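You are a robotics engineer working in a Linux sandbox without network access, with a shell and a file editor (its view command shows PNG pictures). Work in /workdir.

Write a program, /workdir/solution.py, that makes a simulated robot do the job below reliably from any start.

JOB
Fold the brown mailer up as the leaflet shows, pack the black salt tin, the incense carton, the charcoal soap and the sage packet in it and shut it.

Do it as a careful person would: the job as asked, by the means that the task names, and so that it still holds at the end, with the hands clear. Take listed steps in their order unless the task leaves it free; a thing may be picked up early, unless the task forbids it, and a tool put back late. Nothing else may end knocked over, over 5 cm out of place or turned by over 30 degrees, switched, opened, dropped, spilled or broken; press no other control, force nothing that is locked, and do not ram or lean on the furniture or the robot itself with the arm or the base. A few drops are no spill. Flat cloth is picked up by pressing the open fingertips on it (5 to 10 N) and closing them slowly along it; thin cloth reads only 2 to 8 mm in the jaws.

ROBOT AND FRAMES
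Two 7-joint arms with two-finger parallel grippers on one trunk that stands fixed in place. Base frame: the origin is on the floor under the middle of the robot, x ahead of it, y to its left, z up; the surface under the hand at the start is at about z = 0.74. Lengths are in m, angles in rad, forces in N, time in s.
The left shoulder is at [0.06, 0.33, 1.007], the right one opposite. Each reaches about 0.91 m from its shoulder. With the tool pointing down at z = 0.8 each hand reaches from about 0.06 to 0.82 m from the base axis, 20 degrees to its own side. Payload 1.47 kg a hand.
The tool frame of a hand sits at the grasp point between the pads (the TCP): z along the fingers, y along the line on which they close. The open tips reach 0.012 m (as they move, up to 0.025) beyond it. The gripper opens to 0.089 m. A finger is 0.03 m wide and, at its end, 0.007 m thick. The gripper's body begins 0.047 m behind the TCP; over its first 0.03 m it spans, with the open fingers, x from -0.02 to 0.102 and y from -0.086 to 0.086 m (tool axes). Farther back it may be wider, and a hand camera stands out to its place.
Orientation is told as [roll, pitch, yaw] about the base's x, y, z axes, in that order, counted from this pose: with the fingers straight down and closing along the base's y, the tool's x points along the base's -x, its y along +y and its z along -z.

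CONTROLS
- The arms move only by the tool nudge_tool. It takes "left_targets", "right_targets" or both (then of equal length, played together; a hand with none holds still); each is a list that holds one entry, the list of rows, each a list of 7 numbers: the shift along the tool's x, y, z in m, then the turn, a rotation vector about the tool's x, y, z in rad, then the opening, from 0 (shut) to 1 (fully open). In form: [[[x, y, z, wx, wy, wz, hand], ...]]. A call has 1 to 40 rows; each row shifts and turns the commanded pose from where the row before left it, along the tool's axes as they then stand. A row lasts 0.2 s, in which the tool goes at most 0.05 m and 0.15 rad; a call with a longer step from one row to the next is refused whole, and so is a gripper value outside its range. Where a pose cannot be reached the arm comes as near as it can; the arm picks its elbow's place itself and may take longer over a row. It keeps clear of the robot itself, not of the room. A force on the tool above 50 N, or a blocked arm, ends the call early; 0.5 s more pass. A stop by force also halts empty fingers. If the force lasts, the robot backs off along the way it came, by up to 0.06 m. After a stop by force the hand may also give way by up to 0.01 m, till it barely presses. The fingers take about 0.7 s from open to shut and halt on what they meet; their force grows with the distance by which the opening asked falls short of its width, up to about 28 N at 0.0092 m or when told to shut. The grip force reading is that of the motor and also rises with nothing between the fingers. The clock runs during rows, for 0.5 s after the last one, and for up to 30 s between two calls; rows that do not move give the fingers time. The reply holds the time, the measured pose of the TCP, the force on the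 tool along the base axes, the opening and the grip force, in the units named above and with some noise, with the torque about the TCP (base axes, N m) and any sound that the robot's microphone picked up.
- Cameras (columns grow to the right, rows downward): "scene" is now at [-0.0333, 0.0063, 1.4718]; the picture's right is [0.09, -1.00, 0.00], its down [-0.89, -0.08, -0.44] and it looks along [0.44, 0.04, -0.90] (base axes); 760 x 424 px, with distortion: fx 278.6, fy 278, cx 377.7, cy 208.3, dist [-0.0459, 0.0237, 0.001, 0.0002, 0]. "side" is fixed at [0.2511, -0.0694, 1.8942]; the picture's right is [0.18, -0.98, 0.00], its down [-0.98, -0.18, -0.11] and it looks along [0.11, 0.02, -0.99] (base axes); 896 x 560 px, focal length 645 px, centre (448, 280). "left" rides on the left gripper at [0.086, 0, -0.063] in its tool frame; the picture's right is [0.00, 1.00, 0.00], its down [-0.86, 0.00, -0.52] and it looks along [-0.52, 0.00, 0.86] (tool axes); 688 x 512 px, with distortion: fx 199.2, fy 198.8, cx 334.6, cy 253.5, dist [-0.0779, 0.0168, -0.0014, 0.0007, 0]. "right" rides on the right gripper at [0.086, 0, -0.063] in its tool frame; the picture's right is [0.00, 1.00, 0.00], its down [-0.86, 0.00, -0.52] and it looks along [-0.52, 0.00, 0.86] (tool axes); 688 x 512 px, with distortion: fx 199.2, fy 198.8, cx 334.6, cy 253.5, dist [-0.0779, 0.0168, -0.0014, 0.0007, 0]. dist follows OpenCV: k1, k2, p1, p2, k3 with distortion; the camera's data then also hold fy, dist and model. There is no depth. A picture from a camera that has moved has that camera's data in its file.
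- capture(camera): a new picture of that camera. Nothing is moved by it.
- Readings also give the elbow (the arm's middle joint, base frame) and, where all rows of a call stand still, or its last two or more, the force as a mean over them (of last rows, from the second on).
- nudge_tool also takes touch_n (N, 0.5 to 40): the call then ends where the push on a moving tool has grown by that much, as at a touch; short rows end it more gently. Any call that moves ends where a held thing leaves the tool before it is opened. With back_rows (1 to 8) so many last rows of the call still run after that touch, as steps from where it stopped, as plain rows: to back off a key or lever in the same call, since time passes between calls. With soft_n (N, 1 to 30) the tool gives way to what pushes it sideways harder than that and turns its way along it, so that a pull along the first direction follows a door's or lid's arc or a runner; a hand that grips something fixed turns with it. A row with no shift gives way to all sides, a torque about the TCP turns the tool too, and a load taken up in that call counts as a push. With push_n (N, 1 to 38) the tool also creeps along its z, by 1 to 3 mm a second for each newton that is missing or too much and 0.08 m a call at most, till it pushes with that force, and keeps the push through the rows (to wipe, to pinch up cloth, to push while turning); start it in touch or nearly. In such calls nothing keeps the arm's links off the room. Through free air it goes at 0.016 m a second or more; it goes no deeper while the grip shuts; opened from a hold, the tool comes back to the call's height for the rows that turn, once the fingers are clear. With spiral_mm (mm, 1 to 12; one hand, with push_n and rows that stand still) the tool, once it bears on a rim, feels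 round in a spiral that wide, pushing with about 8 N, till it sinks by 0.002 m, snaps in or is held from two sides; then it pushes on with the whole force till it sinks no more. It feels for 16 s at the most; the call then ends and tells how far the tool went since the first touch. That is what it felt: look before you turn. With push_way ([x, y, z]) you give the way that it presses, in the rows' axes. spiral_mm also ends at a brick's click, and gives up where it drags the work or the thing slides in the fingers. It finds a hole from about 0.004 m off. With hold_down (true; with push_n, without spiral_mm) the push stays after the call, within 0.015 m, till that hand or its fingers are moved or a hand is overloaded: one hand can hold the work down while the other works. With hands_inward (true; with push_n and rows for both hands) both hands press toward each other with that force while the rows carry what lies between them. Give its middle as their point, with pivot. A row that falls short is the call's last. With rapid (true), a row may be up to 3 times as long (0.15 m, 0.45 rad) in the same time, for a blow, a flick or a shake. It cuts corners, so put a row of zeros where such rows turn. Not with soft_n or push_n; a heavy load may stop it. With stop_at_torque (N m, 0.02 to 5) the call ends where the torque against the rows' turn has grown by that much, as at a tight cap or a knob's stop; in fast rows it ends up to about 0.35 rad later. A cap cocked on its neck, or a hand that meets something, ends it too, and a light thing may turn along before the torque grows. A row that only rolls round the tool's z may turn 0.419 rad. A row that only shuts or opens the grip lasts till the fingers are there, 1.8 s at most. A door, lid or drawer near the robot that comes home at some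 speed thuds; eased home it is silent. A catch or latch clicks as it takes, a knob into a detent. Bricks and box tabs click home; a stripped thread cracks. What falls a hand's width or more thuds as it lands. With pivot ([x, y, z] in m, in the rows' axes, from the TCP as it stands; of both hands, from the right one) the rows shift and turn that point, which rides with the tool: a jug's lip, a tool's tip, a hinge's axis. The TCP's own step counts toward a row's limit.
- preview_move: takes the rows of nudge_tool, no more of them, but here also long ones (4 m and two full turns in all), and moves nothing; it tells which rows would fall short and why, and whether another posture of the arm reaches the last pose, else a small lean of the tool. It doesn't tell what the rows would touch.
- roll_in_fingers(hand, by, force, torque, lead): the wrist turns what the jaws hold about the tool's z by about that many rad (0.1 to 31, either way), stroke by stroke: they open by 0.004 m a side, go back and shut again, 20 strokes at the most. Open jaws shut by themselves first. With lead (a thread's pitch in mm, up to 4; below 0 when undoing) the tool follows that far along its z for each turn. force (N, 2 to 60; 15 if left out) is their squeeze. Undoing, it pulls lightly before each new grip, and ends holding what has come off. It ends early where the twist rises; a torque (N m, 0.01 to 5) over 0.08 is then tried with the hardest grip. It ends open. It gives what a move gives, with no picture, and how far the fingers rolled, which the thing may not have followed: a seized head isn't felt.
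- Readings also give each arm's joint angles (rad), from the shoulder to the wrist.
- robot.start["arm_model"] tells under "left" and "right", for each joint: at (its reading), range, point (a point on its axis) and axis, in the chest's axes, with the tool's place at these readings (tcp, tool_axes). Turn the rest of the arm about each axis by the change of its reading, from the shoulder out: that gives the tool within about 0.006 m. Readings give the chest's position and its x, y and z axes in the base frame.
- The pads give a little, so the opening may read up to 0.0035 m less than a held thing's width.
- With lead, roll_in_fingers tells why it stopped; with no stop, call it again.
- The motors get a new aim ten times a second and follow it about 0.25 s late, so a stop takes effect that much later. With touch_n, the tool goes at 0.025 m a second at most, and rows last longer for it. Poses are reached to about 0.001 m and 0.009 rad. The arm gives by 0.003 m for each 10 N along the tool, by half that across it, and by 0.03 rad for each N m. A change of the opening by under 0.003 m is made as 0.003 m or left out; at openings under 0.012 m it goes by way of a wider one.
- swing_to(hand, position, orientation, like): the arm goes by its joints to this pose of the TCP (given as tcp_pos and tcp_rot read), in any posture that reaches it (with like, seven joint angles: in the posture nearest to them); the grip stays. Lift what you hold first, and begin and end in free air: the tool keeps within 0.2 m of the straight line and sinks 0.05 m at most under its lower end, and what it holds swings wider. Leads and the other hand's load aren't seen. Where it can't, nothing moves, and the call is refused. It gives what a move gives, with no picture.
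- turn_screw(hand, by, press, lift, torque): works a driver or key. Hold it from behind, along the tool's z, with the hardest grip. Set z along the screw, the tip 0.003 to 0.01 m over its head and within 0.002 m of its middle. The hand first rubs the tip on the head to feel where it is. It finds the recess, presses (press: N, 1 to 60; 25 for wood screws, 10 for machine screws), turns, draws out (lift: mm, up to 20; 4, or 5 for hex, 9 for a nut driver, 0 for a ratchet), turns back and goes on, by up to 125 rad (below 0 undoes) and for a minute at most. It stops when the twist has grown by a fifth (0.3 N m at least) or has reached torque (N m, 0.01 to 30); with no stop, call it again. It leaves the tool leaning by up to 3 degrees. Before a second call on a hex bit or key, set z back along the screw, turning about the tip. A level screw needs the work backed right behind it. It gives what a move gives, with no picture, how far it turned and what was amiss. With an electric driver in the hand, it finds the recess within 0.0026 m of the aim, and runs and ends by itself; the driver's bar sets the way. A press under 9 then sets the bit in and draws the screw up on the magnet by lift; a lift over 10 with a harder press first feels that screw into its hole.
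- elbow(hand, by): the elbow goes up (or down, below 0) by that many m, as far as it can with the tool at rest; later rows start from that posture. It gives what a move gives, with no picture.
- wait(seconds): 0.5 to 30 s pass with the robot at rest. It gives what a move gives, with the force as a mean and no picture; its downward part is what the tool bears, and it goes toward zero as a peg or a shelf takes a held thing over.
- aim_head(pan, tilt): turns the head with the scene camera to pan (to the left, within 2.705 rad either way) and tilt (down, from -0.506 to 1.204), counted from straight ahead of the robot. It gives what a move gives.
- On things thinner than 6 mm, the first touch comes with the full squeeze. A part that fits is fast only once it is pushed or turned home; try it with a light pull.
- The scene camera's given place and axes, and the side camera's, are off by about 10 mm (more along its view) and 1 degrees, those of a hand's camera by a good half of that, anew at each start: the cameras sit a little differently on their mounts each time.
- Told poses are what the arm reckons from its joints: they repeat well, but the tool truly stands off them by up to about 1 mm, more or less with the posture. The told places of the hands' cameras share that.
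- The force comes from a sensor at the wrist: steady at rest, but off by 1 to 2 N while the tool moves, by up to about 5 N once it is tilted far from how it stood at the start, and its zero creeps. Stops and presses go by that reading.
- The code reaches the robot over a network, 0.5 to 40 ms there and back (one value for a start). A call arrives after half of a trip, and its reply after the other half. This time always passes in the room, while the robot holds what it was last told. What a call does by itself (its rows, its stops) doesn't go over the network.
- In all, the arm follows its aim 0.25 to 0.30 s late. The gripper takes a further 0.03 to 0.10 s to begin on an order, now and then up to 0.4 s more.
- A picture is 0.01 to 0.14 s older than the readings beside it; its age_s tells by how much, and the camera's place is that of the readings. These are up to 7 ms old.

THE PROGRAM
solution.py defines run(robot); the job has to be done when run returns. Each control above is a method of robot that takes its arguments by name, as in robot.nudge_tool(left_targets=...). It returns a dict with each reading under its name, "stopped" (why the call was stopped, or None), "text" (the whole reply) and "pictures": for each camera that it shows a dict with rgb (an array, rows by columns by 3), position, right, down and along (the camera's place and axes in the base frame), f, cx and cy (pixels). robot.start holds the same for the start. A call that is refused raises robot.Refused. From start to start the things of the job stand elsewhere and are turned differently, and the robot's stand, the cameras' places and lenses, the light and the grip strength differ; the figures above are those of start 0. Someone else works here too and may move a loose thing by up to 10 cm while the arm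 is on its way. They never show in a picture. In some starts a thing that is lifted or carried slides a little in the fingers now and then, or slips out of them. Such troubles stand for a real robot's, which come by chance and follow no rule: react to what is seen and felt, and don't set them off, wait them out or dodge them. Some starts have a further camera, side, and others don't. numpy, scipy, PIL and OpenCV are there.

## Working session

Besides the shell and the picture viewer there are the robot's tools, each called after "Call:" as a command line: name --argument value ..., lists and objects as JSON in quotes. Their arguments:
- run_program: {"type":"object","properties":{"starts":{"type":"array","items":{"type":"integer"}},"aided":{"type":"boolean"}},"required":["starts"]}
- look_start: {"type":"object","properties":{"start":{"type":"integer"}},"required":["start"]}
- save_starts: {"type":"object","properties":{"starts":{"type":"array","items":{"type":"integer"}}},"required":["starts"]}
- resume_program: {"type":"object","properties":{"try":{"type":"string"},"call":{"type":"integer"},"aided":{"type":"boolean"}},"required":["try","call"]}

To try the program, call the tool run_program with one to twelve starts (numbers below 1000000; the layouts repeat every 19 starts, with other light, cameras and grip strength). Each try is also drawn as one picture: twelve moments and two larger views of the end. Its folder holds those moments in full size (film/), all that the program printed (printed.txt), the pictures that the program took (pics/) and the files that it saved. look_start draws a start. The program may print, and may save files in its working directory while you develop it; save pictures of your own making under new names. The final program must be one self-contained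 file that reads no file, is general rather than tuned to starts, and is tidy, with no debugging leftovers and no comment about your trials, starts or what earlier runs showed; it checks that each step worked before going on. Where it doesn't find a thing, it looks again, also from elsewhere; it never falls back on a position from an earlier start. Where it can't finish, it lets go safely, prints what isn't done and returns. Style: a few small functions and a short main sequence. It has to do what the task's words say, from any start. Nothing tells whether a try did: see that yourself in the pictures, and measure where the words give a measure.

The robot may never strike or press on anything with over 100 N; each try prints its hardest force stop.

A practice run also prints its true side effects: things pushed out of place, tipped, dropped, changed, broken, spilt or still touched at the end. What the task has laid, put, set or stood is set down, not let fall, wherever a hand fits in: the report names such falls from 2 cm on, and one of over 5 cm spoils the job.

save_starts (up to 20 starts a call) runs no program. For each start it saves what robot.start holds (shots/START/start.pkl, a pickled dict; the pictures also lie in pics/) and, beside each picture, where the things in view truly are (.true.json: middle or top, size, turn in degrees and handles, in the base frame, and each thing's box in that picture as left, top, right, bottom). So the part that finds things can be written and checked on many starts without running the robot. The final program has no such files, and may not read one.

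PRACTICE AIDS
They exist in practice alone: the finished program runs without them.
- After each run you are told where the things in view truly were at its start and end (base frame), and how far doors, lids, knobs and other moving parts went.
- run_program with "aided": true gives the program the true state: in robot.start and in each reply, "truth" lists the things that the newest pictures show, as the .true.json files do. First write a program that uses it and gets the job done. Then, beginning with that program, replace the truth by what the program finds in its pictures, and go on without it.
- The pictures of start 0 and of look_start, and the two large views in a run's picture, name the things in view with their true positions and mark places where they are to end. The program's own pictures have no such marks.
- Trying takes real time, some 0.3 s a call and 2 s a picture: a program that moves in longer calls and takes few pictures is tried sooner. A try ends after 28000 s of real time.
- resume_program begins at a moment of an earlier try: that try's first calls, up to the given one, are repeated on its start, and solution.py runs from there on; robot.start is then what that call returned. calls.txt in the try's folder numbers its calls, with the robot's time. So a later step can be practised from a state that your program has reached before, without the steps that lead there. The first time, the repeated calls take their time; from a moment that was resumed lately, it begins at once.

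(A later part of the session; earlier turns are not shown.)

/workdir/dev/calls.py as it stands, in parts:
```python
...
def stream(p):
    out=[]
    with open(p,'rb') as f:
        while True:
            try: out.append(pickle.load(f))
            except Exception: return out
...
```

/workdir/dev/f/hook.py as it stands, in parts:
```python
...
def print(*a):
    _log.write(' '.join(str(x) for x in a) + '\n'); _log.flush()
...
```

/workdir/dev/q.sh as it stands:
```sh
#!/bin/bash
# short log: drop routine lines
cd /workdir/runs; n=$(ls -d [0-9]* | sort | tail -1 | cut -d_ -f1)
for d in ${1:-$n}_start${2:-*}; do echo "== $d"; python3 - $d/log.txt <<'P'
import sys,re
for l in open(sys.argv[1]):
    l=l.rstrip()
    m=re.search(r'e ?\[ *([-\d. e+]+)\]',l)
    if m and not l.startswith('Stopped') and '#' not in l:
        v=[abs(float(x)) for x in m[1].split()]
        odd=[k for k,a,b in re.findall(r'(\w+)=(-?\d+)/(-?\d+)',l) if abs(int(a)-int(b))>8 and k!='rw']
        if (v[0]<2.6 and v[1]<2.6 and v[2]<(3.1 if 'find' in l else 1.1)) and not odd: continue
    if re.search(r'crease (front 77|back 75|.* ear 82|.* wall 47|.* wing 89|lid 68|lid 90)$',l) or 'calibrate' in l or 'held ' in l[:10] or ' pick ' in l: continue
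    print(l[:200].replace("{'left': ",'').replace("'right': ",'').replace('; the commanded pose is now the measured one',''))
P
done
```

Call:
run_program --starts '[28,36,40,52,54,56]' --aided true

```text
start 28: the program ran to its end; ended at 1124 s after 670 calls; force stops 0; side effects: none; picture: runs/103_start28/film.png
truly, at the start (base frame, m): brown mailer middle [0.398, 0.009, 0.741], turned -92.0 degrees; black salt tin middle [0.326, 0.359, 0.749], turned -58.0 degrees; brown mailer inside top [0.402, 0.009, 0.743], turned -92.0 degrees; incense carton middle [0.258, 0.19, 0.749], turned 6.0 degrees; charcoal soap middle [0.264, -0.26, 0.749], turned 136.0 degrees; sage packet middle [0.381, -0.389, 0.749], turned 146.0 degrees; brown mailer left outer wall middle [0.402, 0.134, 0.741], turned to -0.0 degrees (shut 90.0, open 0.0); brown mailer left back ear middle [0.489, 0.121, 0.741], turned to 0.0 degrees (shut 90.0, open 0.0); brown mailer left wall top middle [0.404, 0.169, 0.741], turned to 0.0 degrees (shut 90.0, open 0.0); brown mailer left inner wall middle [0.405, 0.203, 0.741], turned to 0.0 degrees (shut 90.0, open 0.0); brown mailer right inner wall middle [0.391, -0.185, 0.741], turned to 0.0 degrees (shut 90.0, open 0.0); brown mailer right wall top middle [0.392, -0.151, 0.741], turned to 0.0 degrees (shut 90.0, open 0.0); brown mailer left front ear middle [0.315, 0.127, 0.741], turned to -0.0 degrees (shut 90.0, open 0.0); brown mailer back wall middle [0.486, 0.006, 0.741], turned to -0.0 degrees (shut 90.0, open 0.0); brown mailer left lid wing middle [0.576, 0.108, 0.741], turned to 0.0 degrees (shut 90.0, open 0.0); brown mailer right outer wall middle [0.393, -0.116, 0.741], turned to -0.0 degrees (shut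 90.0, open 0.0)
truly, at the end (base frame, m): brown mailer middle [0.382, 0.027, 0.741], turned -92.0 degrees; brown mailer inside top [0.386, 0.027, 0.743], turned -92.0 degrees; brown mailer right wall top middle [0.379, -0.063, 0.804], turned to 93.3 degrees (shut 90.0, open 0.0); brown mailer left wall top middle [0.384, 0.118, 0.804], turned to 93.0 degrees (shut 90.0, open 0.0); brown mailer right outer wall middle [0.379, -0.066, 0.773], turned to 89.6 degrees (shut 90.0, open 0.0); brown mailer left outer wall middle [0.384, 0.121, 0.773], turned to 89.6 degrees (shut 90.0, open 0.0); brown mailer right lid wing middle [0.38, -0.054, 0.779], turned to 91.1 degrees (shut 90.0, open 0.0); brown mailer right inner wall middle [0.379, -0.059, 0.773], turned to 86.0 degrees (shut 90.0, open 0.0); brown mailer left lid wing middle [0.385, 0.109, 0.779], turned to 90.6 degrees (shut 90.0, open 0.0); brown mailer left inner wall middle [0.384, 0.114, 0.773], turned to 86.3 degrees (shut 90.0, open 0.0); brown mailer lid middle [0.382, 0.027, 0.802], turned to 91.5 degrees (shut 90.0, open 0.0); brown mailer front wall middle [0.325, 0.029, 0.773], turned to 89.5 degrees (shut 90.0, open 0.0); brown mailer tuck flap middle [0.328, 0.029, 0.772], turned to 88.1 degrees (shut 90.0, open 0.0); brown mailer back wall middle [0.438, 0.026, 0.773], turned to 90.9 degrees (shut 90.0, open 0.0); leaflet middle [0.625, -0.392, 0.873], turned -91.0 degrees
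truly, parts that move: brown mailer left outer wall turns from 90 (shut) to 0 (open) degrees: -0 at the start, -0 to 91.3 on the way, 89.6 at the end; brown mailer left back ear turns from 90 (shut) to 0 (open) degrees: 0 at the start, -1.2 to 135.1 on the way, 89.5 at the end; brown mailer left wall top turns from 90 (shut) to 0 (open) degrees: 0 at the start, -0.2 to 99.7 on the way, 93 at the end; brown mailer left inner wall turns from 90 (shut) to 0 (open) degrees: 0 at the start, 0 to 100.5 on the way, 86.3 at the end; brown mailer right inner wall turns from 90 (shut) to 0 (open) degrees: 0 at the start, 0 to 108.1 on the way, 86 at the end; brown mailer right wall top turns from 90 (shut) to 0 (open) degrees: 0 at the start, -0.3 to 98.4 on the way, 93.3 at the end; brown mailer left front ear turns from 90 (shut) to 0 (open) degrees: -0 at the start, -11.6 to 129.6 on the way, 89.5 at the end; brown mailer back wall turns from 90 (shut) to 0 (open) degrees: -0 at the start, -0 to 91.2 on the way, 90.9 at the end

start 36: the program ran to its end; ended at 1073 s after 629 calls; force stops 0; side effects: none; picture: runs/103_start36/film.png
truly, at the start (base frame, m): brown mailer middle [0.406, 0.063, 0.741], turned -88.0 degrees; black salt tin middle [0.416, 0.458, 0.749], turned -166.0 degrees; brown mailer inside top [0.41, 0.064, 0.743], turned -88.0 degrees; incense carton middle [0.624, 0.282, 0.749], turned 154.0 degrees; charcoal soap middle [0.382, -0.248, 0.749], turned 115.0 degrees; sage packet middle [0.485, -0.287, 0.749], turned 1.0 degrees; brown mailer right inner wall middle [0.414, -0.13, 0.741], turned to 0.0 degrees (shut 90.0, open 0.0); brown mailer right wall top middle [0.413, -0.096, 0.741], turned to 0.0 degrees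 (shut 90.0, open 0.0); brown mailer right outer wall middle [0.411, -0.061, 0.741], turned to -0.0 degrees (shut 90.0, open 0.0); brown mailer right back ear middle [0.497, -0.048, 0.741], turned to 0.0 degrees (shut 90.0, open 0.0); brown mailer right front ear middle [0.324, -0.055, 0.741], turned to -0.0 degrees (shut 90.0, open 0.0); brown mailer left inner wall middle [0.398, 0.257, 0.741], turned to 0.0 degrees (shut 90.0, open 0.0); brown mailer right lid wing middle [0.585, -0.035, 0.741], turned to 0.0 degrees (shut 90.0, open 0.0); brown mailer left wall top middle [0.4, 0.223, 0.741], turned to 0.0 degrees (shut 90.0, open 0.0); brown mailer left back ear middle [0.488, 0.182, 0.741], turned to 0.0 degrees (shut 90.0, open 0.0); brown mailer left outer wall middle [0.401, 0.188, 0.741], turned to -0.0 degrees (shut 90.0, open 0.0)
truly, at the end (base frame, m): brown mailer middle [0.393, 0.057, 0.741], turned -88.0 degrees; brown mailer inside top [0.397, 0.057, 0.743], turned -88.0 degrees; brown mailer right wall top middle [0.395, -0.033, 0.804], turned to 93.3 degrees (shut 90.0, open 0.0); brown mailer left wall top middle [0.39, 0.147, 0.804], turned to 92.9 degrees (shut 90.0, open 0.0); brown mailer right outer wall middle [0.395, -0.036, 0.773], turned to 89.6 degrees (shut 90.0, open 0.0); brown mailer left outer wall middle [0.39, 0.151, 0.773], turned to 89.6 degrees (shut 90.0, open 0.0); brown mailer right lid wing middle [0.396, -0.024, 0.779], turned to 91.5 degrees (shut 90.0, open 0.0); brown mailer right inner wall middle [0.395, -0.029, 0.773], turned to 86.1 degrees (shut 90.0, open 0.0); brown mailer left inner wall middle [0.39, 0.144, 0.773], turned to 86.4 degrees (shut 90.0, open 0.0); brown mailer lid middle [0.393, 0.057, 0.802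], turned to 91.5 degrees (shut 90.0, open 0.0); brown mailer front wall middle [0.336, 0.056, 0.773], turned to 89.7 degrees (shut 90.0, open 0.0); brown mailer tuck flap middle [0.339, 0.056, 0.772], turned to 88.1 degrees (shut 90.0, open 0.0); brown mailer back wall middle [0.449, 0.059, 0.773], turned to 90.7 degrees (shut 90.0, open 0.0); leaflet middle [0.693, -0.327, 0.873], turned -92.0 degrees
truly, parts that move: brown mailer right inner wall turns from 90 (shut) to 0 (open) degrees: 0 at the start, 0 to 102.5 on the way, 86.1 at the end; brown mailer right wall top turns from 90 (shut) to 0 (open) degrees: 0 at the start, -0.3 to 98.3 on the way, 93.3 at the end; brown mailer right outer wall turns from 90 (shut) to 0 (open) degrees: -0 at the start, -0 to 91.1 on the way, 89.6 at the end; brown mailer right back ear turns from 90 (shut) to 0 (open) degrees: 0 at the start, -1.7 to 132.6 on the way, 89.5 at the end; brown mailer right front ear turns from 90 (shut) to 0 (open) degrees: -0 at the start, -9.2 to 126.5 on the way, 89.5 at the end; brown mailer left inner wall turns from 90 (shut) to 0 (open) degrees: 0 at the start, 0 to 109.4 on the way, 86.4 at the end; brown mailer right lid wing turns from 90 (shut) to 0 (open) degrees: 0 at the start, -1 to 91.6 on the way, 91.5 at the end; brown mailer left wall top turns from 90 (shut) to 0 (open) degrees: 0 at the start, -0.2 to 99.7 on the way, 92.9 at the end

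start 40: the program ran to its end; ended at 1166 s after 684 calls; force stops 0; side effects: none; picture: runs/103_start40/film.png
truly, at the start (base frame, m): brown mailer middle [0.323, -0.059, 0.741], turned -67.0 degrees; black salt tin middle [0.316, 0.217, 0.749], turned 137.0 degrees; brown mailer inside top [0.326, -0.057, 0.743], turned -67.0 degrees; incense carton middle [0.572, 0.173, 0.749], turned 70.0 degrees; charcoal soap middle [0.26, -0.42, 0.749], turned 153.0 degrees; sage packet middle [0.452, -0.322, 0.749], turned -24.0 degrees; brown mailer left lid wing middle [0.444, 0.106, 0.741], turned to 0.0 degrees (shut 90.0, open 0.0); brown mailer lid middle [0.484, 0.008, 0.741], turned to -0.0 degrees (shut 90.0, open 0.0); brown mailer left back ear middle [0.359, 0.081, 0.741], turned to 0.0 degrees (shut 90.0, open 0.0); brown mailer tuck flap middle [0.56, 0.04, 0.741], turned to -0.0 degrees (shut 90.0, open 0.0); brown mailer back wall middle [0.404, -0.025, 0.741], turned to -0.0 degrees (shut 90.0, open 0.0); brown mailer right inner wall middle [0.397, -0.238, 0.741], turned to 0.0 degrees (shut 90.0, open 0.0); brown mailer right wall top middle [0.384, -0.206, 0.741], turned to 0.0 degrees (shut 90.0, open 0.0); brown mailer right outer wall middle [0.371, -0.174, 0.741], turned to -0.0 degrees (shut 90.0, open 0.0); brown mailer right lid wing middle [0.525, -0.089, 0.741], turned to 0.0 degrees (shut 90.0, open 0.0); brown mailer left outer wall middle [0.275, 0.057, 0.741], turned to -0.0 degrees (shut 90.0, open 0.0)
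truly, at the end (base frame, m): brown mailer middle [0.375, 0.031, 0.741], turned -89.0 degrees; brown mailer inside top [0.379, 0.031, 0.743], turned -89.0 degrees; brown mailer right wall top middle [0.376, -0.06, 0.804], turned to 93.3 degrees (shut 90.0, open 0.0); brown mailer left wall top middle [0.374, 0.121, 0.804], turned to 93.9 degrees (shut 90.0, open 0.0); brown mailer right outer wall middle [0.376, -0.063, 0.773], turned to 89.6 degrees (shut 90.0, open 0.0); brown mailer left outer wall middle [0.374, 0.124, 0.773], turned to 89.6 degrees (shut 90.0, open 0.0); brown mailer right lid wing middle [0.377, -0.051, 0.779], turned to 91.4 degrees (shut 90.0, open 0.0); brown mailer right inner wall middle [0.376, -0.056, 0.773], turned to 86.1 degrees (shut 90.0, open 0.0); brown mailer left inner wall middle [0.374, 0.117, 0.773], turned to 85.4 degrees (shut 90.0, open 0.0); brown mailer lid middle [0.375, 0.031, 0.802], turned to 91.5 degrees (shut 90.0, open 0.0); brown mailer front wall middle [0.318, 0.03, 0.773], turned to 89.5 degrees (shut 90.0, open 0.0); brown mailer tuck flap middle [0.321, 0.03, 0.772], turned to 88.1 degrees (shut 90.0, open 0.0); brown mailer back wall middle [0.431, 0.031, 0.773], turned to 90.9 degrees (shut 90.0, open 0.0); leaflet middle [0.625, -0.422, 0.873], turned -87.0 degrees
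truly, parts that move: brown mailer left lid wing turns from 90 (shut) to 0 (open) degrees: 0 at the start, -1.3 to 90.8 on the way, 90.7 at the end; brown mailer lid turns from 90 (shut) to 0 (open) degrees: -0 at the start, -1.7 to 91.5 on the way, 91.5 at the end; brown mailer left back ear turns from 90 (shut) to 0 (open) degrees: 0 at the start, -1.2 to 135.6 on the way, 89.5 at the end; brown mailer tuck flap turns from 90 (shut) to 0 (open) degrees: -0 at the start, -0 to 108.5 on the way, 88.1 at the end; brown mailer back wall turns from 90 (shut) to 0 (open) degrees: -0 at the start, -0 to 91.2 on the way, 90.9 at the end; brown mailer right inner wall turns from 90 (shut) to 0 (open) degrees: 0 at the start, 0 to 108 on the way, 86.1 at the end; brown mailer right wall top turns from 90 (shut) to 0 (open) degrees: 0 at the start, -0.3 to 98.4 on the way, 93.3 at the end; brown mailer right outer wall turns from 90 (shut) to 0 (open) degrees: -0 at the start, -0 to 91.4 on the way, 89.6 at the end

start 52: the program ran to its end; ended at 279 s after 187 calls; force stops 1, the hardest at 50 N; side effects: none; picture: runs/103_start52/film.png
truly, at the start (base frame, m): brown mailer middle [0.483, 0.144, 0.741], turned -168.0 degrees; black salt tin middle [0.262, 0.178, 0.749], turned 31.0 degrees; brown mailer inside top [0.484, 0.14, 0.743], turned -168.0 degrees; incense carton middle [0.421, 0.324, 0.749], turned -134.0 degrees; charcoal soap middle [0.294, -0.34, 0.749], turned -161.0 degrees; sage packet middle [0.431, -0.434, 0.749], turned 169.0 degrees; brown mailer front wall middle [0.465, 0.229, 0.741], turned to 0.0 degrees (shut 90.0, open 0.0); brown mailer right front ear middle [0.353, 0.205, 0.741], turned to -0.0 degrees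 (shut 90.0, open 0.0); brown mailer left front ear middle [0.578, 0.252, 0.741], turned to -0.0 degrees (shut 90.0, open 0.0); brown mailer right outer wall middle [0.361, 0.118, 0.741], turned to -0.0 degrees (shut 90.0, open 0.0); brown mailer left outer wall middle [0.605, 0.169, 0.741], turned to -0.0 degrees (shut 90.0, open 0.0); brown mailer right wall top middle [0.327, 0.111, 0.741], turned to 0.0 degrees (shut 90.0, open 0.0); brown mailer right lid wing middle [0.416, -0.049, 0.741], turned to 0.0 degrees (shut 90.0, open 0.0); brown mailer back wall middle [0.501, 0.057, 0.741], turned to -0.0 degrees (shut 90.0, open 0.0); brown mailer tuck flap middle [0.536, -0.108, 0.741], turned to -0.0 degrees (shut 90.0, open 0.0); brown mailer left wall top middle [0.639, 0.177, 0.741], turned to 0.0 degrees (shut 90.0, open 0.0)
truly, at the end (base frame, m): brown mailer middle [0.397, 0.044, 0.741], turned -92.0 degrees; black salt tin middle [0.602, 0.369, 0.75], turned 73.0 degrees; brown mailer inside top [0.401, 0.044, 0.743], turned -92.0 degrees; incense carton middle [0.649, 0.35, 0.749], turned -130.0 degrees; charcoal soap middle [0.294, -0.34, 0.749], turned -161.0 degrees; sage packet middle [0.431, -0.434, 0.749], turned 169.0 degrees; brown mailer front wall middle [0.31, 0.048, 0.742], turned to 0.0 degrees (shut 90.0, open 0.0); brown mailer back wall middle [0.485, 0.041, 0.742], turned to 0.0 degrees (shut 90.0, open 0.0); brown mailer right outer wall middle [0.393, -0.081, 0.742], turned to 0.0 degrees (shut 90.0, open 0.0); brown mailer right back ear middle [0.48, -0.074, 0.742], turned to 0.0 degrees (shut 90.0, open 0.0); brown mailer right front ear middle [0.306, -0.067, 0.742], turned to 0.0 degrees (shut 90.0, open 0.0); brown mailer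 right wall top middle [0.391, -0.115, 0.742], turned to -0.0 degrees (shut 90.0, open 0.0); brown mailer right inner wall middle [0.39, -0.15, 0.742], turned to 0.0 degrees (shut 90.0, open 0.0); brown mailer lid middle [0.572, 0.038, 0.742], turned to -0.0 degrees (shut 90.0, open 0.0); brown mailer left front ear middle [0.315, 0.163, 0.742], turned to 0.0 degrees (shut 90.0, open 0.0); brown mailer right lid wing middle [0.568, -0.067, 0.742], turned to 0.0 degrees (shut 90.0, open 0.0)
truly, parts that move: brown mailer front wall turns from 90 (shut) to 0 (open) degrees: 0 at the start, 0 to 9.8 on the way, 0 at the end; brown mailer right front ear turns from 90 (shut) to 0 (open) degrees: -0 at the start, -0 to -0 on the way, 0 at the end; brown mailer left front ear turns from 90 (shut) to 0 (open) degrees: -0 at the start, -0 to -0 on the way, 0 at the end; brown mailer right outer wall turns from 90 (shut) to 0 (open) degrees: -0 at the start, -0 to -0 on the way, 0 at the end; brown mailer left outer wall turns from 90 (shut) to 0 (open) degrees: -0 at the start, -0 to -0 on the way, -0 at the end; brown mailer right wall top turns from 90 (shut) to 0 (open) degrees: 0 at the start, -0.1 to 0 on the way, -0 at the end; brown mailer right lid wing turns from 90 (shut) to 0 (open) degrees: 0 at the start, 0 to 0 on the way, 0 at the end; brown mailer back wall turns from 90 (shut) to 0 (open) degrees: -0 at the start, -0 to -0 on the way, 0 at the end

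start 54: the program ran to its end; ended at 1221 s after 721 calls; force stops 0; side effects: none; picture: runs/103_start54/film.png
truly, at the start (base frame, m): brown mailer middle [0.579, 0.186, 0.741], turned -160.0 degrees; black salt tin middle [0.454, 0.414, 0.749], turned -171.0 degrees; brown mailer inside top [0.58, 0.183, 0.743], turned -160.0 degrees; incense carton middle [0.37, 0.506, 0.749], turned 110.0 degrees; charcoal soap middle [0.468, -0.153, 0.749], turned -139.0 degrees; sage packet middle [0.405, 0.0, 0.749], turned -148.0 degrees; brown mailer right lid wing middle [0.54, -0.014, 0.741], turned to 0.0 degrees (shut 90.0, open 0.0); brown mailer right back ear middle [0.501, 0.066, 0.741], turned to 0.0 degrees (shut 90.0, open 0.0); brown mailer lid middle [0.639, 0.022, 0.741], turned to -0.0 degrees (shut 90.0, open 0.0); brown mailer back wall middle [0.609, 0.104, 0.741], turned to -0.0 degrees (shut 90.0, open 0.0); brown mailer tuck flap middle [0.667, -0.055, 0.741], turned to -0.0 degrees (shut 90.0, open 0.0); brown mailer right outer wall middle [0.462, 0.144, 0.741], turned to -0.0 degrees (shut 90.0, open 0.0); brown mailer right wall top middle [0.429, 0.132, 0.741], turned to 0.0 degrees (shut 90.0, open 0.0); brown mailer right inner wall middle [0.397, 0.12, 0.741], turned to 0.0 degrees (shut 90.0, open 0.0); brown mailer left lid wing middle [0.738, 0.058, 0.741], turned to 0.0 degrees (shut 90.0, open 0.0); brown mailer left back ear middle [0.717, 0.144, 0.741], turned to 0.0 degrees (shut 90.0, open 0.0)
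truly, at the end (base frame, m): brown mailer middle [0.401, 0.075, 0.741], turned -91.0 degrees; brown mailer inside top [0.405, 0.075, 0.743], turned -91.0 degrees; brown mailer right wall top middle [0.399, -0.015, 0.804], turned to 93.0 degrees (shut 90.0, open 0.0); brown mailer left wall top middle [0.403, 0.166, 0.804], turned to 93.5 degrees (shut 90.0, open 0.0); brown mailer right outer wall middle [0.399, -0.018, 0.773], turned to 89.6 degrees (shut 90.0, open 0.0); brown mailer left outer wall middle [0.403, 0.169, 0.773], turned to 89.6 degrees (shut 90.0, open 0.0); brown mailer right lid wing middle [0.4, -0.006, 0.779], turned to 91.1 degrees (shut 90.0, open 0.0); brown mailer right inner wall middle [0.399, -0.011, 0.773], turned to 86.3 degrees (shut 90.0, open 0.0); brown mailer left inner wall middle [0.403, 0.162, 0.773], turned to 85.8 degrees (shut 90.0, open 0.0); brown mailer lid middle [0.402, 0.075, 0.802], turned to 91.5 degrees (shut 90.0, open 0.0); brown mailer front wall middle [0.344, 0.077, 0.773], turned to 89.5 degrees (shut 90.0, open 0.0); brown mailer tuck flap middle [0.347, 0.077, 0.772], turned to 88.1 degrees (shut 90.0, open 0.0); brown mailer back wall middle [0.457, 0.074, 0.773], turned to 90.9 degrees (shut 90.0, open 0.0); leaflet middle [0.75, -0.307, 0.873], turned -87.0 degrees
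truly, parts that move: brown mailer right lid wing turns from 90 (shut) to 0 (open) degrees: 0 at the start, -0.8 to 91.2 on the way, 91.1 at the end; brown mailer right back ear turns from 90 (shut) to 0 (open) degrees: 0 at the start, -1.8 to 132 on the way, 89.5 at the end; brown mailer lid turns from 90 (shut) to 0 (open) degrees: -0 at the start, -2.2 to 91.5 on the way, 91.5 at the end; brown mailer back wall turns from 90 (shut) to 0 (open) degrees: -0 at the start, -0 to 91.2 on the way, 90.9 at the end; brown mailer tuck flap turns from 90 (shut) to 0 (open) degrees: -0 at the start, -0 to 109 on the way, 88.1 at the end; brown mailer right outer wall turns from 90 (shut) to 0 (open) degrees: -0 at the start, -0 to 91.8 on the way, 89.6 at the end; brown mailer right wall top turns from 90 (shut) to 0 (open) degrees: 0 at the start, -0.3 to 98.1 on the way, 93 at the end; brown mailer right inner wall turns from 90 (shut) to 0 (open) degrees: 0 at the start, 0 to 99 on the way, 86.3 at the end

start 56: the program ran to its end; ended at 1222 s after 731 calls; force stops 0; side effects: none; picture: runs/103_start56/film.png
truly, at the start (base frame, m): brown mailer middle [0.451, -0.02, 0.741], turned 9.0 degrees; black salt tin middle [0.319, 0.408, 0.749], turned -38.0 degrees; brown mailer inside top [0.45, -0.017, 0.743], turned 9.0 degrees; incense carton middle [0.613, 0.301, 0.749], turned 115.0 degrees; charcoal soap middle [0.501, -0.288, 0.749], turned -106.0 degrees; sage packet middle [0.375, -0.418, 0.749], turned -110.0 degrees; brown mailer front wall middle [0.464, -0.107, 0.741], turned to 0.0 degrees (shut 90.0, open 0.0); brown mailer left front ear middle [0.35, -0.124, 0.741], turned to -0.0 degrees (shut 90.0, open 0.0); brown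 mailer right front ear middle [0.578, -0.089, 0.741], turned to -0.0 degrees (shut 90.0, open 0.0); brown mailer left outer wall middle [0.327, -0.039, 0.741], turned to -0.0 degrees (shut 90.0, open 0.0); brown mailer left wall top middle [0.293, -0.045, 0.741], turned to -0.0 degrees (shut 90.0, open 0.0); brown mailer tuck flap middle [0.412, 0.234, 0.741], turned to -0.0 degrees (shut 90.0, open 0.0); brown mailer lid middle [0.425, 0.152, 0.741], turned to -0.0 degrees (shut 90.0, open 0.0); brown mailer right outer wall middle [0.575, -0.002, 0.741], turned to -0.0 degrees (shut 90.0, open 0.0); brown mailer left inner wall middle [0.259, -0.05, 0.741], turned to -0.0 degrees (shut 90.0, open 0.0); brown mailer left lid wing middle [0.321, 0.136, 0.741], turned to 0.0 degrees (shut 90.0, open 0.0)
truly, at the end (base frame, m): brown mailer middle [0.379, 0.027, 0.741], turned -89.0 degrees; brown mailer inside top [0.383, 0.027, 0.743], turned -89.0 degrees; brown mailer right wall top middle [0.38, -0.063, 0.804], turned to 93.7 degrees (shut 90.0, open 0.0); brown mailer left wall top middle [0.378, 0.118, 0.804], turned to 93.9 degrees (shut 90.0, open 0.0); brown mailer right outer wall middle [0.38, -0.066, 0.773], turned to 89.6 degrees (shut 90.0, open 0.0); brown mailer left outer wall middle [0.378, 0.121, 0.773], turned to 89.6 degrees (shut 90.0, open 0.0); brown mailer right lid wing middle [0.381, -0.054, 0.779], turned to 90.7 degrees (shut 90.0, open 0.0); brown mailer right inner wall middle [0.38, -0.059, 0.773], turned to 85.7 degrees (shut 90.0, open 0.0); brown mailer left lid wing middle [0.379, 0.109, 0.779], turned to 90.0 degrees (shut 90.0, open 0.0); brown mailer left inner wall middle [0.378, 0.114, 0.773], turned to 85.5 degrees (shut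 90.0, open 0.0); brown mailer lid middle [0.38, 0.027, 0.802], turned to 91.5 degrees (shut 90.0, open 0.0); brown mailer front wall middle [0.322, 0.027, 0.773], turned to 89.5 degrees (shut 90.0, open 0.0); brown mailer tuck flap middle [0.325, 0.027, 0.772], turned to 88.1 degrees (shut 90.0, open 0.0); brown mailer back wall middle [0.435, 0.028, 0.773], turned to 90.9 degrees (shut 90.0, open 0.0); leaflet middle [0.706, -0.364, 0.873], turned -90.0 degrees
truly, parts that move: brown mailer front wall turns from 90 (shut) to 0 (open) degrees: 0 at the start, 0 to 139.9 on the way, 89.5 at the end; brown mailer left front ear turns from 90 (shut) to 0 (open) degrees: -0 at the start, -10.4 to 126.2 on the way, 89.5 at the end; brown mailer right front ear turns from 90 (shut) to 0 (open) degrees: -0 at the start, -10.4 to 125.9 on the way, 89.5 at the end; brown mailer left outer wall turns from 90 (shut) to 0 (open) degrees: -0 at the start, -0 to 91 on the way, 89.6 at the end; brown mailer left wall top turns from 90 (shut) to 0 (open) degrees: -0 at the start, -0.2 to 99.8 on the way, 93.9 at the end; brown mailer tuck flap turns from 90 (shut) to 0 (open) degrees: -0 at the start, -0 to 109.9 on the way, 88.1 at the end; brown mailer lid turns from 90 (shut) to 0 (open) degrees: -0 at the start, -0 to 91.5 on the way, 91.5 at the end; brown mailer right outer wall turns from 90 (shut) to 0 (open) degrees: -0 at the start, -0 to 91.1 on the way, 89.6 at the end
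```

```bash
cd /workdir; dev/q.sh 103; dev/py dev/calls.py 103_start52 160 187 lr
```

```text
== 103_start28
work (array([0.39, 0.04, 0.  ]), array([0.39, 0.04, 0.  ])) desk [ 0.49  -0.035  0.   ] stand [ 0.62  -0.388  0.   ]
  #55 park/carry/travel: stopped in row 7 (left hand): the held thing left the tool
105 slide (0, 0.195), (0, -0.195)} [ 0.399  0.008 -2.246] [0.39 0.04 0.  ]
387  e[-0.  -1.4  0.1] rl=8/17 rr=15/8 rw=47/47
  #427 lock: heard: click, click
  #455 lock: heard: click, click
637 shut/tuck_in e[-0.3  0.2 -1.2]
655 crease tuck 103
667 crease tuck 90
== 103_start36
work (array([0.4 , 0.06, 0.  ]), array([0.4 , 0.06, 0.  ])) desk [0.54 0.02 0.  ] stand [ 0.695 -0.328  0.   ]
  #386 lock: heard: click, click
  #415 lock: heard: click, click
610 shut e[-2.9  0.3  0.5] lid=70/68
613 shut e[-3.   0.3  0.4]
614 crease tuck 103
622 shut e[-3.7  0.3 -0.2] lid=92/90
625 shut e[-3.6  0.3 -0.3]
626 crease tuck 90
== 103_start40
work (array([0.39, 0.04, 0.  ]), array([0.39, 0.04, 0.  ])) desk [ 0.49 -0.07  0.  ] stand [ 0.625 -0.418  4.   ]
99 slide (0, 0.195), (0, -0.195)} [ 0.323 -0.059 22.416] [0.39 0.04 0.  ]
116 slide (0, 0.195), (0, -0.195)} [0.374 0.027 4.349] [0.39 0.04 0.  ]
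  #440 lock: heard: click, click
  #469 lock: heard: click, click
488  e[ 0.2 -0.8 -1.1] rfe=90/90 rl=90/90 rr=89/90 rw=90/90
669 crease tuck 103
681 crease tuck 90
== 103_start52
work (array([0.39, 0.04, 0.  ]), array([0.39, 0.04, 0.  ])) desk [ 0.49 -0.13  0.  ] stand [ 0.65  -0.503 -2.   ]
94 slide (-0.09, 0.05), (0.255, 0)} [  0.483   0.142 -78.082] [  0.425   0.078 -29.281]
112 slide (0, 0.195), (0, -0.195)} [  0.446   0.106 -44.174] [0.39 0.04 0.  ]
131 slide (0, 0.195), (0, -0.195)} [ 0.393  0.052 -8.818] [0.39 0.04 0.  ]
  #183 front_wall/pry/pry_once: stopped in row 4 (right hand): the force on the tool passed its limit at 50 N (the readings are from after the stop); the commanded pose is now the me
Stopped: an arm met something (stopped in row 4 (right hand): the force on the tool passed its limit at 50 N (the readings are from after the stop)). Not do
== 103_start54
work (array([0.44, 0.08, 0.  ]), array([0.41, 0.08, 0.  ])) desk [0.59 0.07 0.  ] stand [ 0.755 -0.308  4.   ]
99 slide (-0.09, 0.05), (0, -0.195)} [  0.58    0.186 -69.788] [  0.506   0.136 -20.355]
117 slide (0, 0.195), (0, -0.195)} [  0.524   0.135 -36.908] [0.44 0.08 0.  ]
134 slide (0, 0.195), (0, -0.195)} [ 0.451  0.09  -6.475] [0.44 0.08 0.  ]
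218 slide (0, 0.195), (0, -0.195)} [ 0.446  0.087 -2.206] [0.41 0.08 0.  ]
392  e[ 0.8  1.7 -0.1] ll=8/17 lr=16/8 lw=47/47
  #478 lock: heard: click, click
  #506 lock: heard: click, click
633 shut/fold_wing/hold_wall e[ 2.6 -0.6 -0. ] rbe=90/90 rl=86/90 rr=94/90
688 shut/tuck_in e[ 1.7  0.  -1.1]
702 shut e[-2.7 -0.3  1.3] back=90/89 lid=68/68
705 shut e[-2.8 -0.3  1.1]
706 crease tuck 103
714 shut e[-2.9  0.1  0.6] lid=92/90
717 shut e[-2.9  0.   0.5]
718 crease tuck 90
== 103_start56
work (array([0.39, 0.04, 0.  ]), array([0.39, 0.04, 0.  ])) desk [ 0.54 -0.03  0.  ] stand [ 0.705 -0.358  2.   ]
115 slide (0.255, 0), (-0.09, -0.05)} [ 0.45  -0.02  98.462] [ 0.42   0.035 49.231]
133 slide (0.255, 0), (0, -0.195)} [ 0.425  0.025 61.769] [ 0.397  0.037 12.869]
150 slide (0, 0.195), (0, -0.195)} [ 0.404  0.014 25.355] [0.39 0.04 0.  ]
167 slide (0, 0.195), (0, -0.195)} [0.39  0.036 5.891] [0.39 0.04 0.  ]
  #488 lock: heard: click, click
  #516 lock: heard: click, click
716 crease tuck 103
728 crease tuck 90
160 swing sw |l tip[-30.4 259.6 199.9] g89 F[-0.1  0.1  0.3] |r tip[ -28.9 -261.1  200.1] g89 F[ 0.2 -0.1  0.5]
161 swing sw |l tip[-109.5   -1.4   89.5] g89 F[0.3 0.2 0.2] |r tip[ -29.2 -260.9  200. ] g89 F[0.5 0.2 0. ]
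162 hold nu |l tip[-109.2   -1.    89.7] g89 F[ 0.1 -0.2  0.3] |r tip[ 17.9 -45.7  49.1] g0 F[ 0.2  0.3 -0.1]
163 settle nu |l tip[-109.3   -1.1   89.7] g89 F[ 0.2 -0.2  0.1] |r tip[ 18.6 -45.3  25.1] g0 F[0.7 0.  0.3]
164 settle nu |l tip[-109.3   -1.1   89.7] g89 F[ 0.2 -0.3  0.3] |r tip[ 18.2 -45.6  24.8] g0 F[ 0.3 -0.1  0.1]
165 hold nu |l tip[-109.3   -1.1   89.7] g89 F[ 0.3 -0.2  0.3] |r tip[ 18.2 -45.6  11.5] g0 F[ 0.2 -0.2 -0.1]
166 touch nu |l tip[-109.3   -1.    89.7] g89 F[ 0.3 -0.2  0.3] |r tip[ 17.8 -45.7   4.4] g0 F[0.7 0.3 1. ]
167 press nu |l tip[-109.5   -1.1   89.8] g89 F[ 0.4 -0.3  0.2] |r tip[ 19.1 -45.    3. ] g0 F[-3.7 -3.3 16.6]
168 press nu |l tip[-109.7   -1.1   89.9] g89 F[ 0.4 -0.3  0.2] |r tip[ 19.1 -45.    2.7] g0 F[-5.2 -4.3 35.1]
169 press nu |l tip[-109.6   -1.    89.8] g89 F[ 0.4 -0.3  0.3] |r tip[ 19.1 -44.9   2.6] g0 F[-2.  -1.  36.5]
  look 171 [ 0.394  0.044 -2.   ] {}
173 pry_once nu |l tip[-110.4  -30.9   42.1] g40 F[ 0.5 -0.3  0.5] |r tip[ 17.2 -45.9   2.6] g0 F[-2.1 -1.4 36.5]
174 settle nu |l tip[-109.9  -30.8   10.2] g40 F[ 0.3 -0.1 -0.1] |r tip[ 17.2 -46.    2.6] g0 F[-2.1 -1.3 36.5]
175 settle nu |l tip[-109.8  -30.8   10.5] g40 F[ 0.5 -0.2  0.1] |r tip[ 17.2 -45.9   2.6] g0 F[-2.  -1.2 36.4]
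176 touch nu |l tip[-110.4  -31.     2.9] g40 F[0.5 0.1 0.7] |r tip[ 17.2 -45.9   2.6] g0 F[-1.8 -1.1 36.2]
177 pry_once nu |l tip[-99.5 -30.4   3. ] g40 F[ 0.6 -0.4  0. ] |r tip[ 17.2 -45.9   2.6] g0 F[-1.9 -1.1 36.4]
178 pry_once nu |l tip[-98.5 -30.4   2.7] g41 F[-4.7 -0.3  0.9] |r tip[ 17.2 -45.9   2.6] g0 F[-1.8 -1.  36.2]
179 pry_once nu |l tip[-97.6 -30.5   2.7] g42 F[-9.3 -0.2  2.9] |r tip[ 17.3 -45.9   2.6] g0 F[-1.6 -1.  36.1]
180 pry_once nu |l tip[-97.3 -30.5   2.7] g43 F[-11.1  -0.7   1.4] |r tip[ 17.3 -45.9   2.6] g0 F[-1.6 -1.  35.9]
181 pry_once nu |l tip[-96.8 -30.1   8.1] g42 F[-10.6  -1.2  -0.7] |r tip[ 17.5 -45.9   2.6] g0 F[-1.2 -0.7 35.8]
182 pry_once nu |l tip[-95.8 -30.1  13.5] g43 F[-11.6   0.3  -0.8] |r tip[ 17.6 -45.9   2.6] g0 F[-1.2 -0.7 35.7]
183 pry_once nu |l tip[-92.9 -29.8  17.1] g40 F[ 1.4 -0.2  0.3] |r tip[ 19.8 -46.3   3.9] g0 F[ 0.  -0.2  2.7]
184 let_go nu |l tip[-93.5 -29.6  18. ] g48 F[ 0.7  0.  -0.1] |r tip[ 19.7 -46.3   3.9] g0 F[ 0.  -0.4  3.1]
185 touch nu |l tip[-94.3 -29.2 118.2] g48 F[ 0.5 -0.1  0. ] |r tip[ 19.7 -46.3   3.9] g0 F[ 0.1 -0.4  2.9]
186 let_go nu |l tip[-94.3 -29.2 118. ] g48 F[ 0.5 -0.1  0. ] |r tip[ 19.6 -46.1   3.3] g8 F[ 0.7 -0.7  3.2]
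187 touch nu |l tip[-94.3 -29.2 118. ] g48 F[ 0.3 -0.1  0. ] |r tip[ 18.6 -46.2 102.2] g8 F[ 0.5 -0.1 -0.2]
```

```bash
cd /workdir; dev/py dev/calls.py 103_start52 180 183 lrj; ls runs/103_start52 runs/103_start52/film; tail -8 runs/103_start52/calls.txt | cut -c1-400; cat > dev/t.py <<'E'
import sys; sys.argv=sys.argv[:1]
exec(open('/workdir/dev/calls.py').read().split("if __name__")[0])
for c in stream('/workdir/runs/103_start52/calls.pk'):
    if 'n' in c and 176<=c['n']<=183:
        print(c['n'],c['time'],{k:np.round(v,4).tolist() for k,v in c['args'].items()}, c['right_ft_torque'], c['left_ft_torque'], c['left_elbow'], c['right_elbow'])
E
dev/py dev/t.py | cut -c1-600
```

```text
180 pry_once nu |l tip[-97.3 -30.5   2.7] g43 F[-11.1  -0.7   1.4] q[ 0.83  0.14  0.1   2.58 -0.24  0.38  2.68] |r tip[ 17.3 -45.9   2.6] g0 F[-1.6 -1.  35.9] q[0.54 0.54 0.13 1.91 0.18 0.96 2.13]
181 pry_once nu |l tip[-96.8 -30.1   8.1] g42 F[-10.6  -1.2  -0.7] q[ 0.83  0.12  0.11  2.58 -0.23  0.39  2.67] |r tip[ 17.5 -45.9   2.6] g0 F[-1.2 -0.7 35.8] q[0.54 0.54 0.13 1.91 0.18 0.96 2.13]
182 pry_once nu |l tip[-95.8 -30.1  13.5] g43 F[-11.6   0.3  -0.8] q[ 0.83  0.1   0.11  2.58 -0.22  0.41  2.66] |r tip[ 17.6 -45.9   2.6] g0 F[-1.2 -0.7 35.7] q[0.54 0.54 0.13 1.91 0.18 0.96 2.13]
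183 pry_once nu |l tip[-92.9 -29.8  17.1] g40 F[ 1.4 -0.2  0.3] q[ 0.82  0.09  0.11  2.58 -0.22  0.42  2.66] |r tip[ 19.8 -46.3   3.9] g0 F[ 0.  -0.2  2.7] q[0.54 0.53 0.13 1.91 0.18 0.96 2.13]
runs/103_start52:
calls.pk
calls.txt
film
film.png
log.txt
pics
printed.txt
shots.pk
solution.py

runs/103_start52/film:
00_0s.png
01_17s.png
02_42s.png
03_63s.png
04_84s.png
05_104s.png
06_118s.png
07_144s.png
08_174s.png
09_206s.png
10_246s.png
11_279s.png
180 263.6 s nudge_tool
181 264.9 s nudge_tool
182 266.3 s nudge_tool
183 267.4 s nudge_tool
184 268.8 s nudge_tool
185 273.3 s nudge_tool
186 274.6 s nudge_tool
187 279.2 s nudge_tool
176 258.6 {'left_targets': [[[0.0, -0.0021, 0.0199, 0.0, 0.0, 0.0, 0.4505]]], 'touch_n': 3} [-0.17, 0.25, -0.03] [0.0, 0.09, 0.01] [0.1121, 0.2609, 1.2921] [0.2239, -0.225, 1.232]
177 260.2 {'left_targets': [[[0.0001, 0.0035, 0.0003, -0.0007, -0.0006, -0.0007, 0.4505], [0.0001, 0.0035, 0.0003, -0.0007, -0.0006, -0.0007, 0.4505], [0.0001, 0.0035, 0.0004, -0.0007, -0.0006, -0.0007, 0.4505], [0.0, 0.0, 0.0, 0.0, -0.0, -0.0, 0.4505], [0.0, 0.0, 0.0, 0.0, 0.0, 0.0, 0.4505]]]} [-0.16, 0.26, -0.02] [0.05, 0.09, 0.02] [0.1161, 0.259, 1.2912] [0.2239, -0.225, 1.232]
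178 261.3 {'left_targets': [[[-0.0, 0.0035, 0.0004, 0.0, 0.0, 0.0, 0.4505], [0.0, 0.0, 0.0, 0.0, 0.0, 0.0, 0.4505], [0.0, 0.0, 0.0, 0.0, 0.0, 0.0, 0.4505]]]} [-0.18, 0.25, -0.01] [0.01, 0.19, 0.05] [0.117, 0.259, 1.2902] [0.2239, -0.225, 1.232]
179 262.5 {'left_targets': [[[0.0, 0.0035, 0.0004, 0.0, 0.0, 0.0, 0.4505], [0.0, 0.0, 0.0, 0.0, 0.0, 0.0, 0.4505], [0.0, 0.0, 0.0, 0.0, 0.0, 0.0, 0.4505]]]} [-0.16, 0.23, -0.01] [0.04, 0.34, 0.03] [0.1179, 0.2581, 1.2899] [0.2239, -0.225, 1.232]
180 263.6 {'left_targets': [[[-0.0, 0.0016, -0.0004, 0.0, 0.0, 0.0, 0.4505], [0.0, 0.0, 0.0, 0.0, 0.0, 0.0, 0.4505], [0.0, 0.0, 0.0, 0.0, 0.0, 0.0, 0.4505]]]} [-0.16, 0.24, -0.02] [-0.02, 0.34, 0.06] [0.1179, 0.2581, 1.2899] [0.2239, -0.225, 1.232]
181 264.9 {'left_targets': [[[-0.0, 0.0005, -0.0031, 0.0, 0.0, 0.0, 0.4505], [0.0, 0.0005, -0.0031, 0.0, 0.0, 0.0, 0.4505], [0.0, 0.0, 0.0, 0.0, 0.0, 0.0, 0.4505], [0.0, 0.0, 0.0, 0.0, 0.0, 0.0, 0.4505]]]} [-0.16, 0.23, -0.08] [-0.09, 0.3, 0.04] [0.1151, 0.2621, 1.2911] [0.2239, -0.225, 1.232]
182 266.3 {'left_targets': [[[-0.0, 0.0012, -0.0029, 0.0, 0.0, 0.0, 0.4505], [-0.0, 0.0012, -0.0029, 0.0, 0.0, 0.0, 0.4505], [0.0, 0.0, 0.0, 0.0, 0.0, 0.0, 0.4505], [0.0, 0.0, 0.0, 0.0, 0.0, 0.0, 0.4505]]]} [-0.15, 0.23, -0.09] [-0.03, 0.4, 0.03] [0.112, 0.2661, 1.2929] [0.2239, -0.225, 1.232]
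183 267.4 {'left_targets': [[[0.0, 0.0013, -0.0028, 0.0, 0.0, 0.0, 0.4505], [0.0, 0.0013, -0.0028, 0.0, 0.0, 0.0, 0.4505], [0.0, 0.0, 0.0, 0.0, 0.0, 0.0, 0.4505], [0.0, 0.0, 0.0, 0.0, 0.0, 0.0, 0.4505]]]} [-0.06, 0.06, 0.0] [0.03, 0.16, 0.0] [0.1098, 0.268, 1.294] [0.2239, -0.2252, 1.2331]
```

View /workdir/runs/103_start52/film.png

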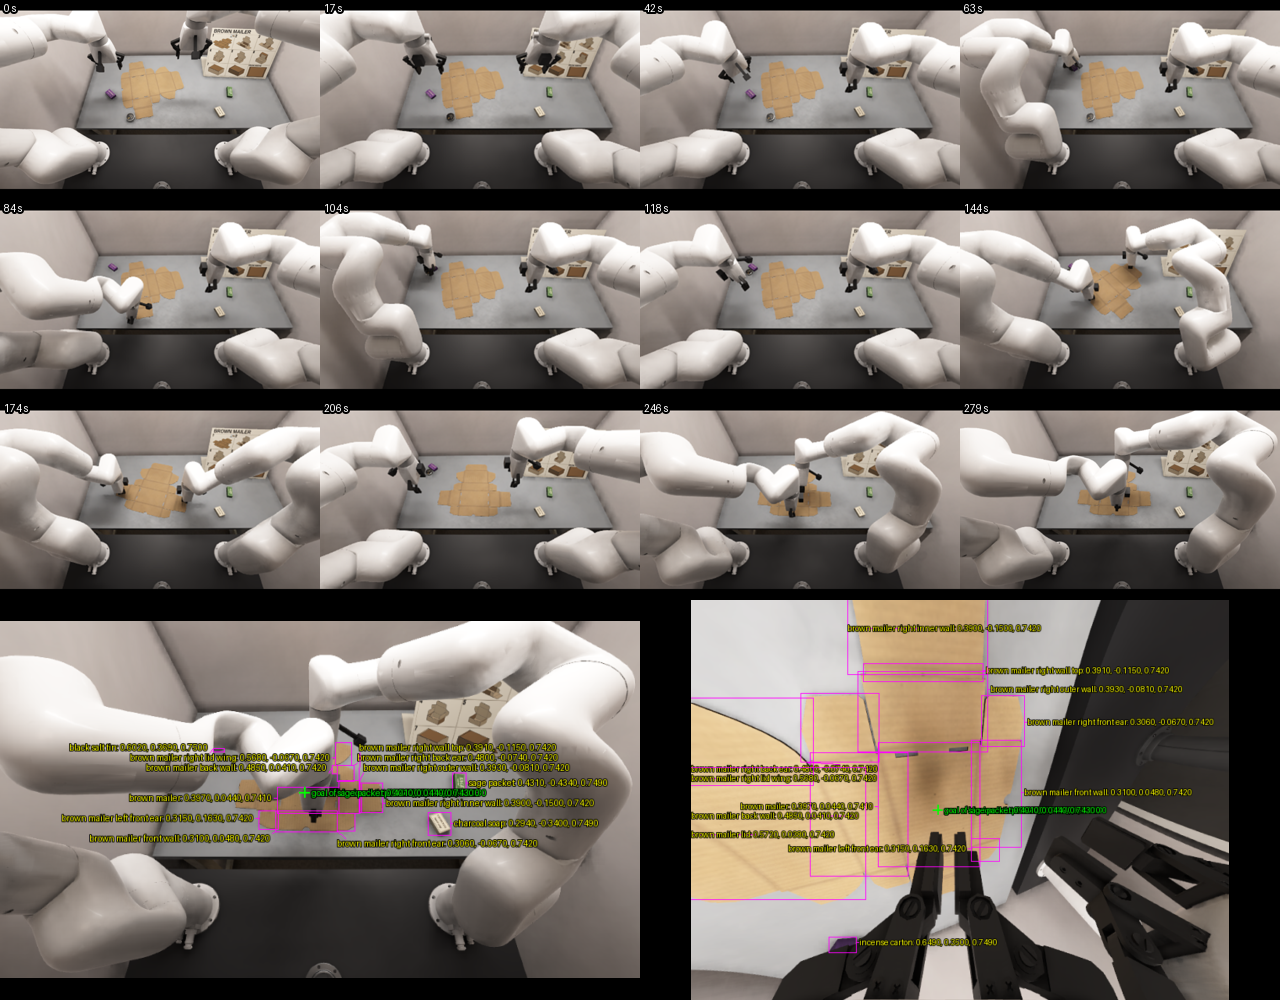

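```bash
cd /workdir; grep -l "pry slipped" runs/*/log.txt | wc -l; grep -c "pry slipped" runs/*/log.txt | grep -v ":0"; grep -h "passed its limit" runs/*/log.txt | cut -c1-130 | sort | uniq -c | sort -rn | head -30
```

```text
4
runs/053_start1/log.txt:4
runs/054_start1/log.txt:4
runs/055_start1/log.txt:1
runs/088_start16/log.txt:1
      2 stopped in row 10 (left hand): the force on the tool passed its limit at 115 N (the readings are from after the stop); the command
      1 far l [0.7151 0.0341 0.8272] err [0. 0. 0.] F [-5.8, 0.1, 1.8] op 0.0884 ely 0.215 j7 2.039 stopped in row 10 (left hand): the for
      1 Stopped: an arm met something (stopped in row 4 (right hand): the force on the tool passed its limit at 50 N (the readings are fro
      1 Stopped: an arm met something (stopped in row 3 (left hand): the force on the tool passed its limit at 78 N (the readings are from
      1 Stopped: an arm met something (stopped in row 3 (left hand): the force on the tool passed its limit at 76 N (the readings are from
      1 Stopped: an arm met something (stopped in row 3 (left hand): the force on the tool passed its limit at 67 N (the readings are from
      1   #86 nudge: stopped in row 1 (left hand): the force on the tool passed its limit at 50 N (the readings are from after the stop); 
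      1   #80 make_room/slide: stopped in row 33 (left hand): the force on the tool passed its limit at 50 N (the readings are from after 
      1   #479 lock: stopped in row 3 (left hand): the force on the tool passed its limit at 78 N (the readings are from after the stop); 
      1   #451 lock: stopped in row 3 (left hand): the force on the tool passed its limit at 67 N (the readings are from after the stop); 
      1   #45 nudge: stopped in row 1 (right hand): the force on the tool passed its limit at 50 N (the readings are from after the stop);
      1   #413 lock: stopped in row 3 (left hand): the force on the tool passed its limit at 76 N (the readings are from after the stop); 
      1   #407 fold_up/roll_in: stopped in row 6 (left hand): the force on the tool passed its limit at 52 N (the readings are from after 
      1   #356 fold_up/side_up: stopped in row 5 (left hand): the force on the tool passed its limit at 50 N (the readings are from after 
      1   #329 fold_up/side_up: stopped in row 4 (right hand): the force on the tool passed its limit at 50 N (the readings are from after
      1   #289 nudge: stopped in row 2 (right hand): the force on the tool passed its limit at 50 N (the readings are from after the stop)
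      1   #27 nudge: stopped in row 5 (left hand): the force on the tool passed its limit at 56 N (the readings are from after the stop); 
      1   #183 front_wall/pry/pry_once: stopped in row 4 (right hand): the force on the tool passed its limit at 50 N (the readings are fr
```

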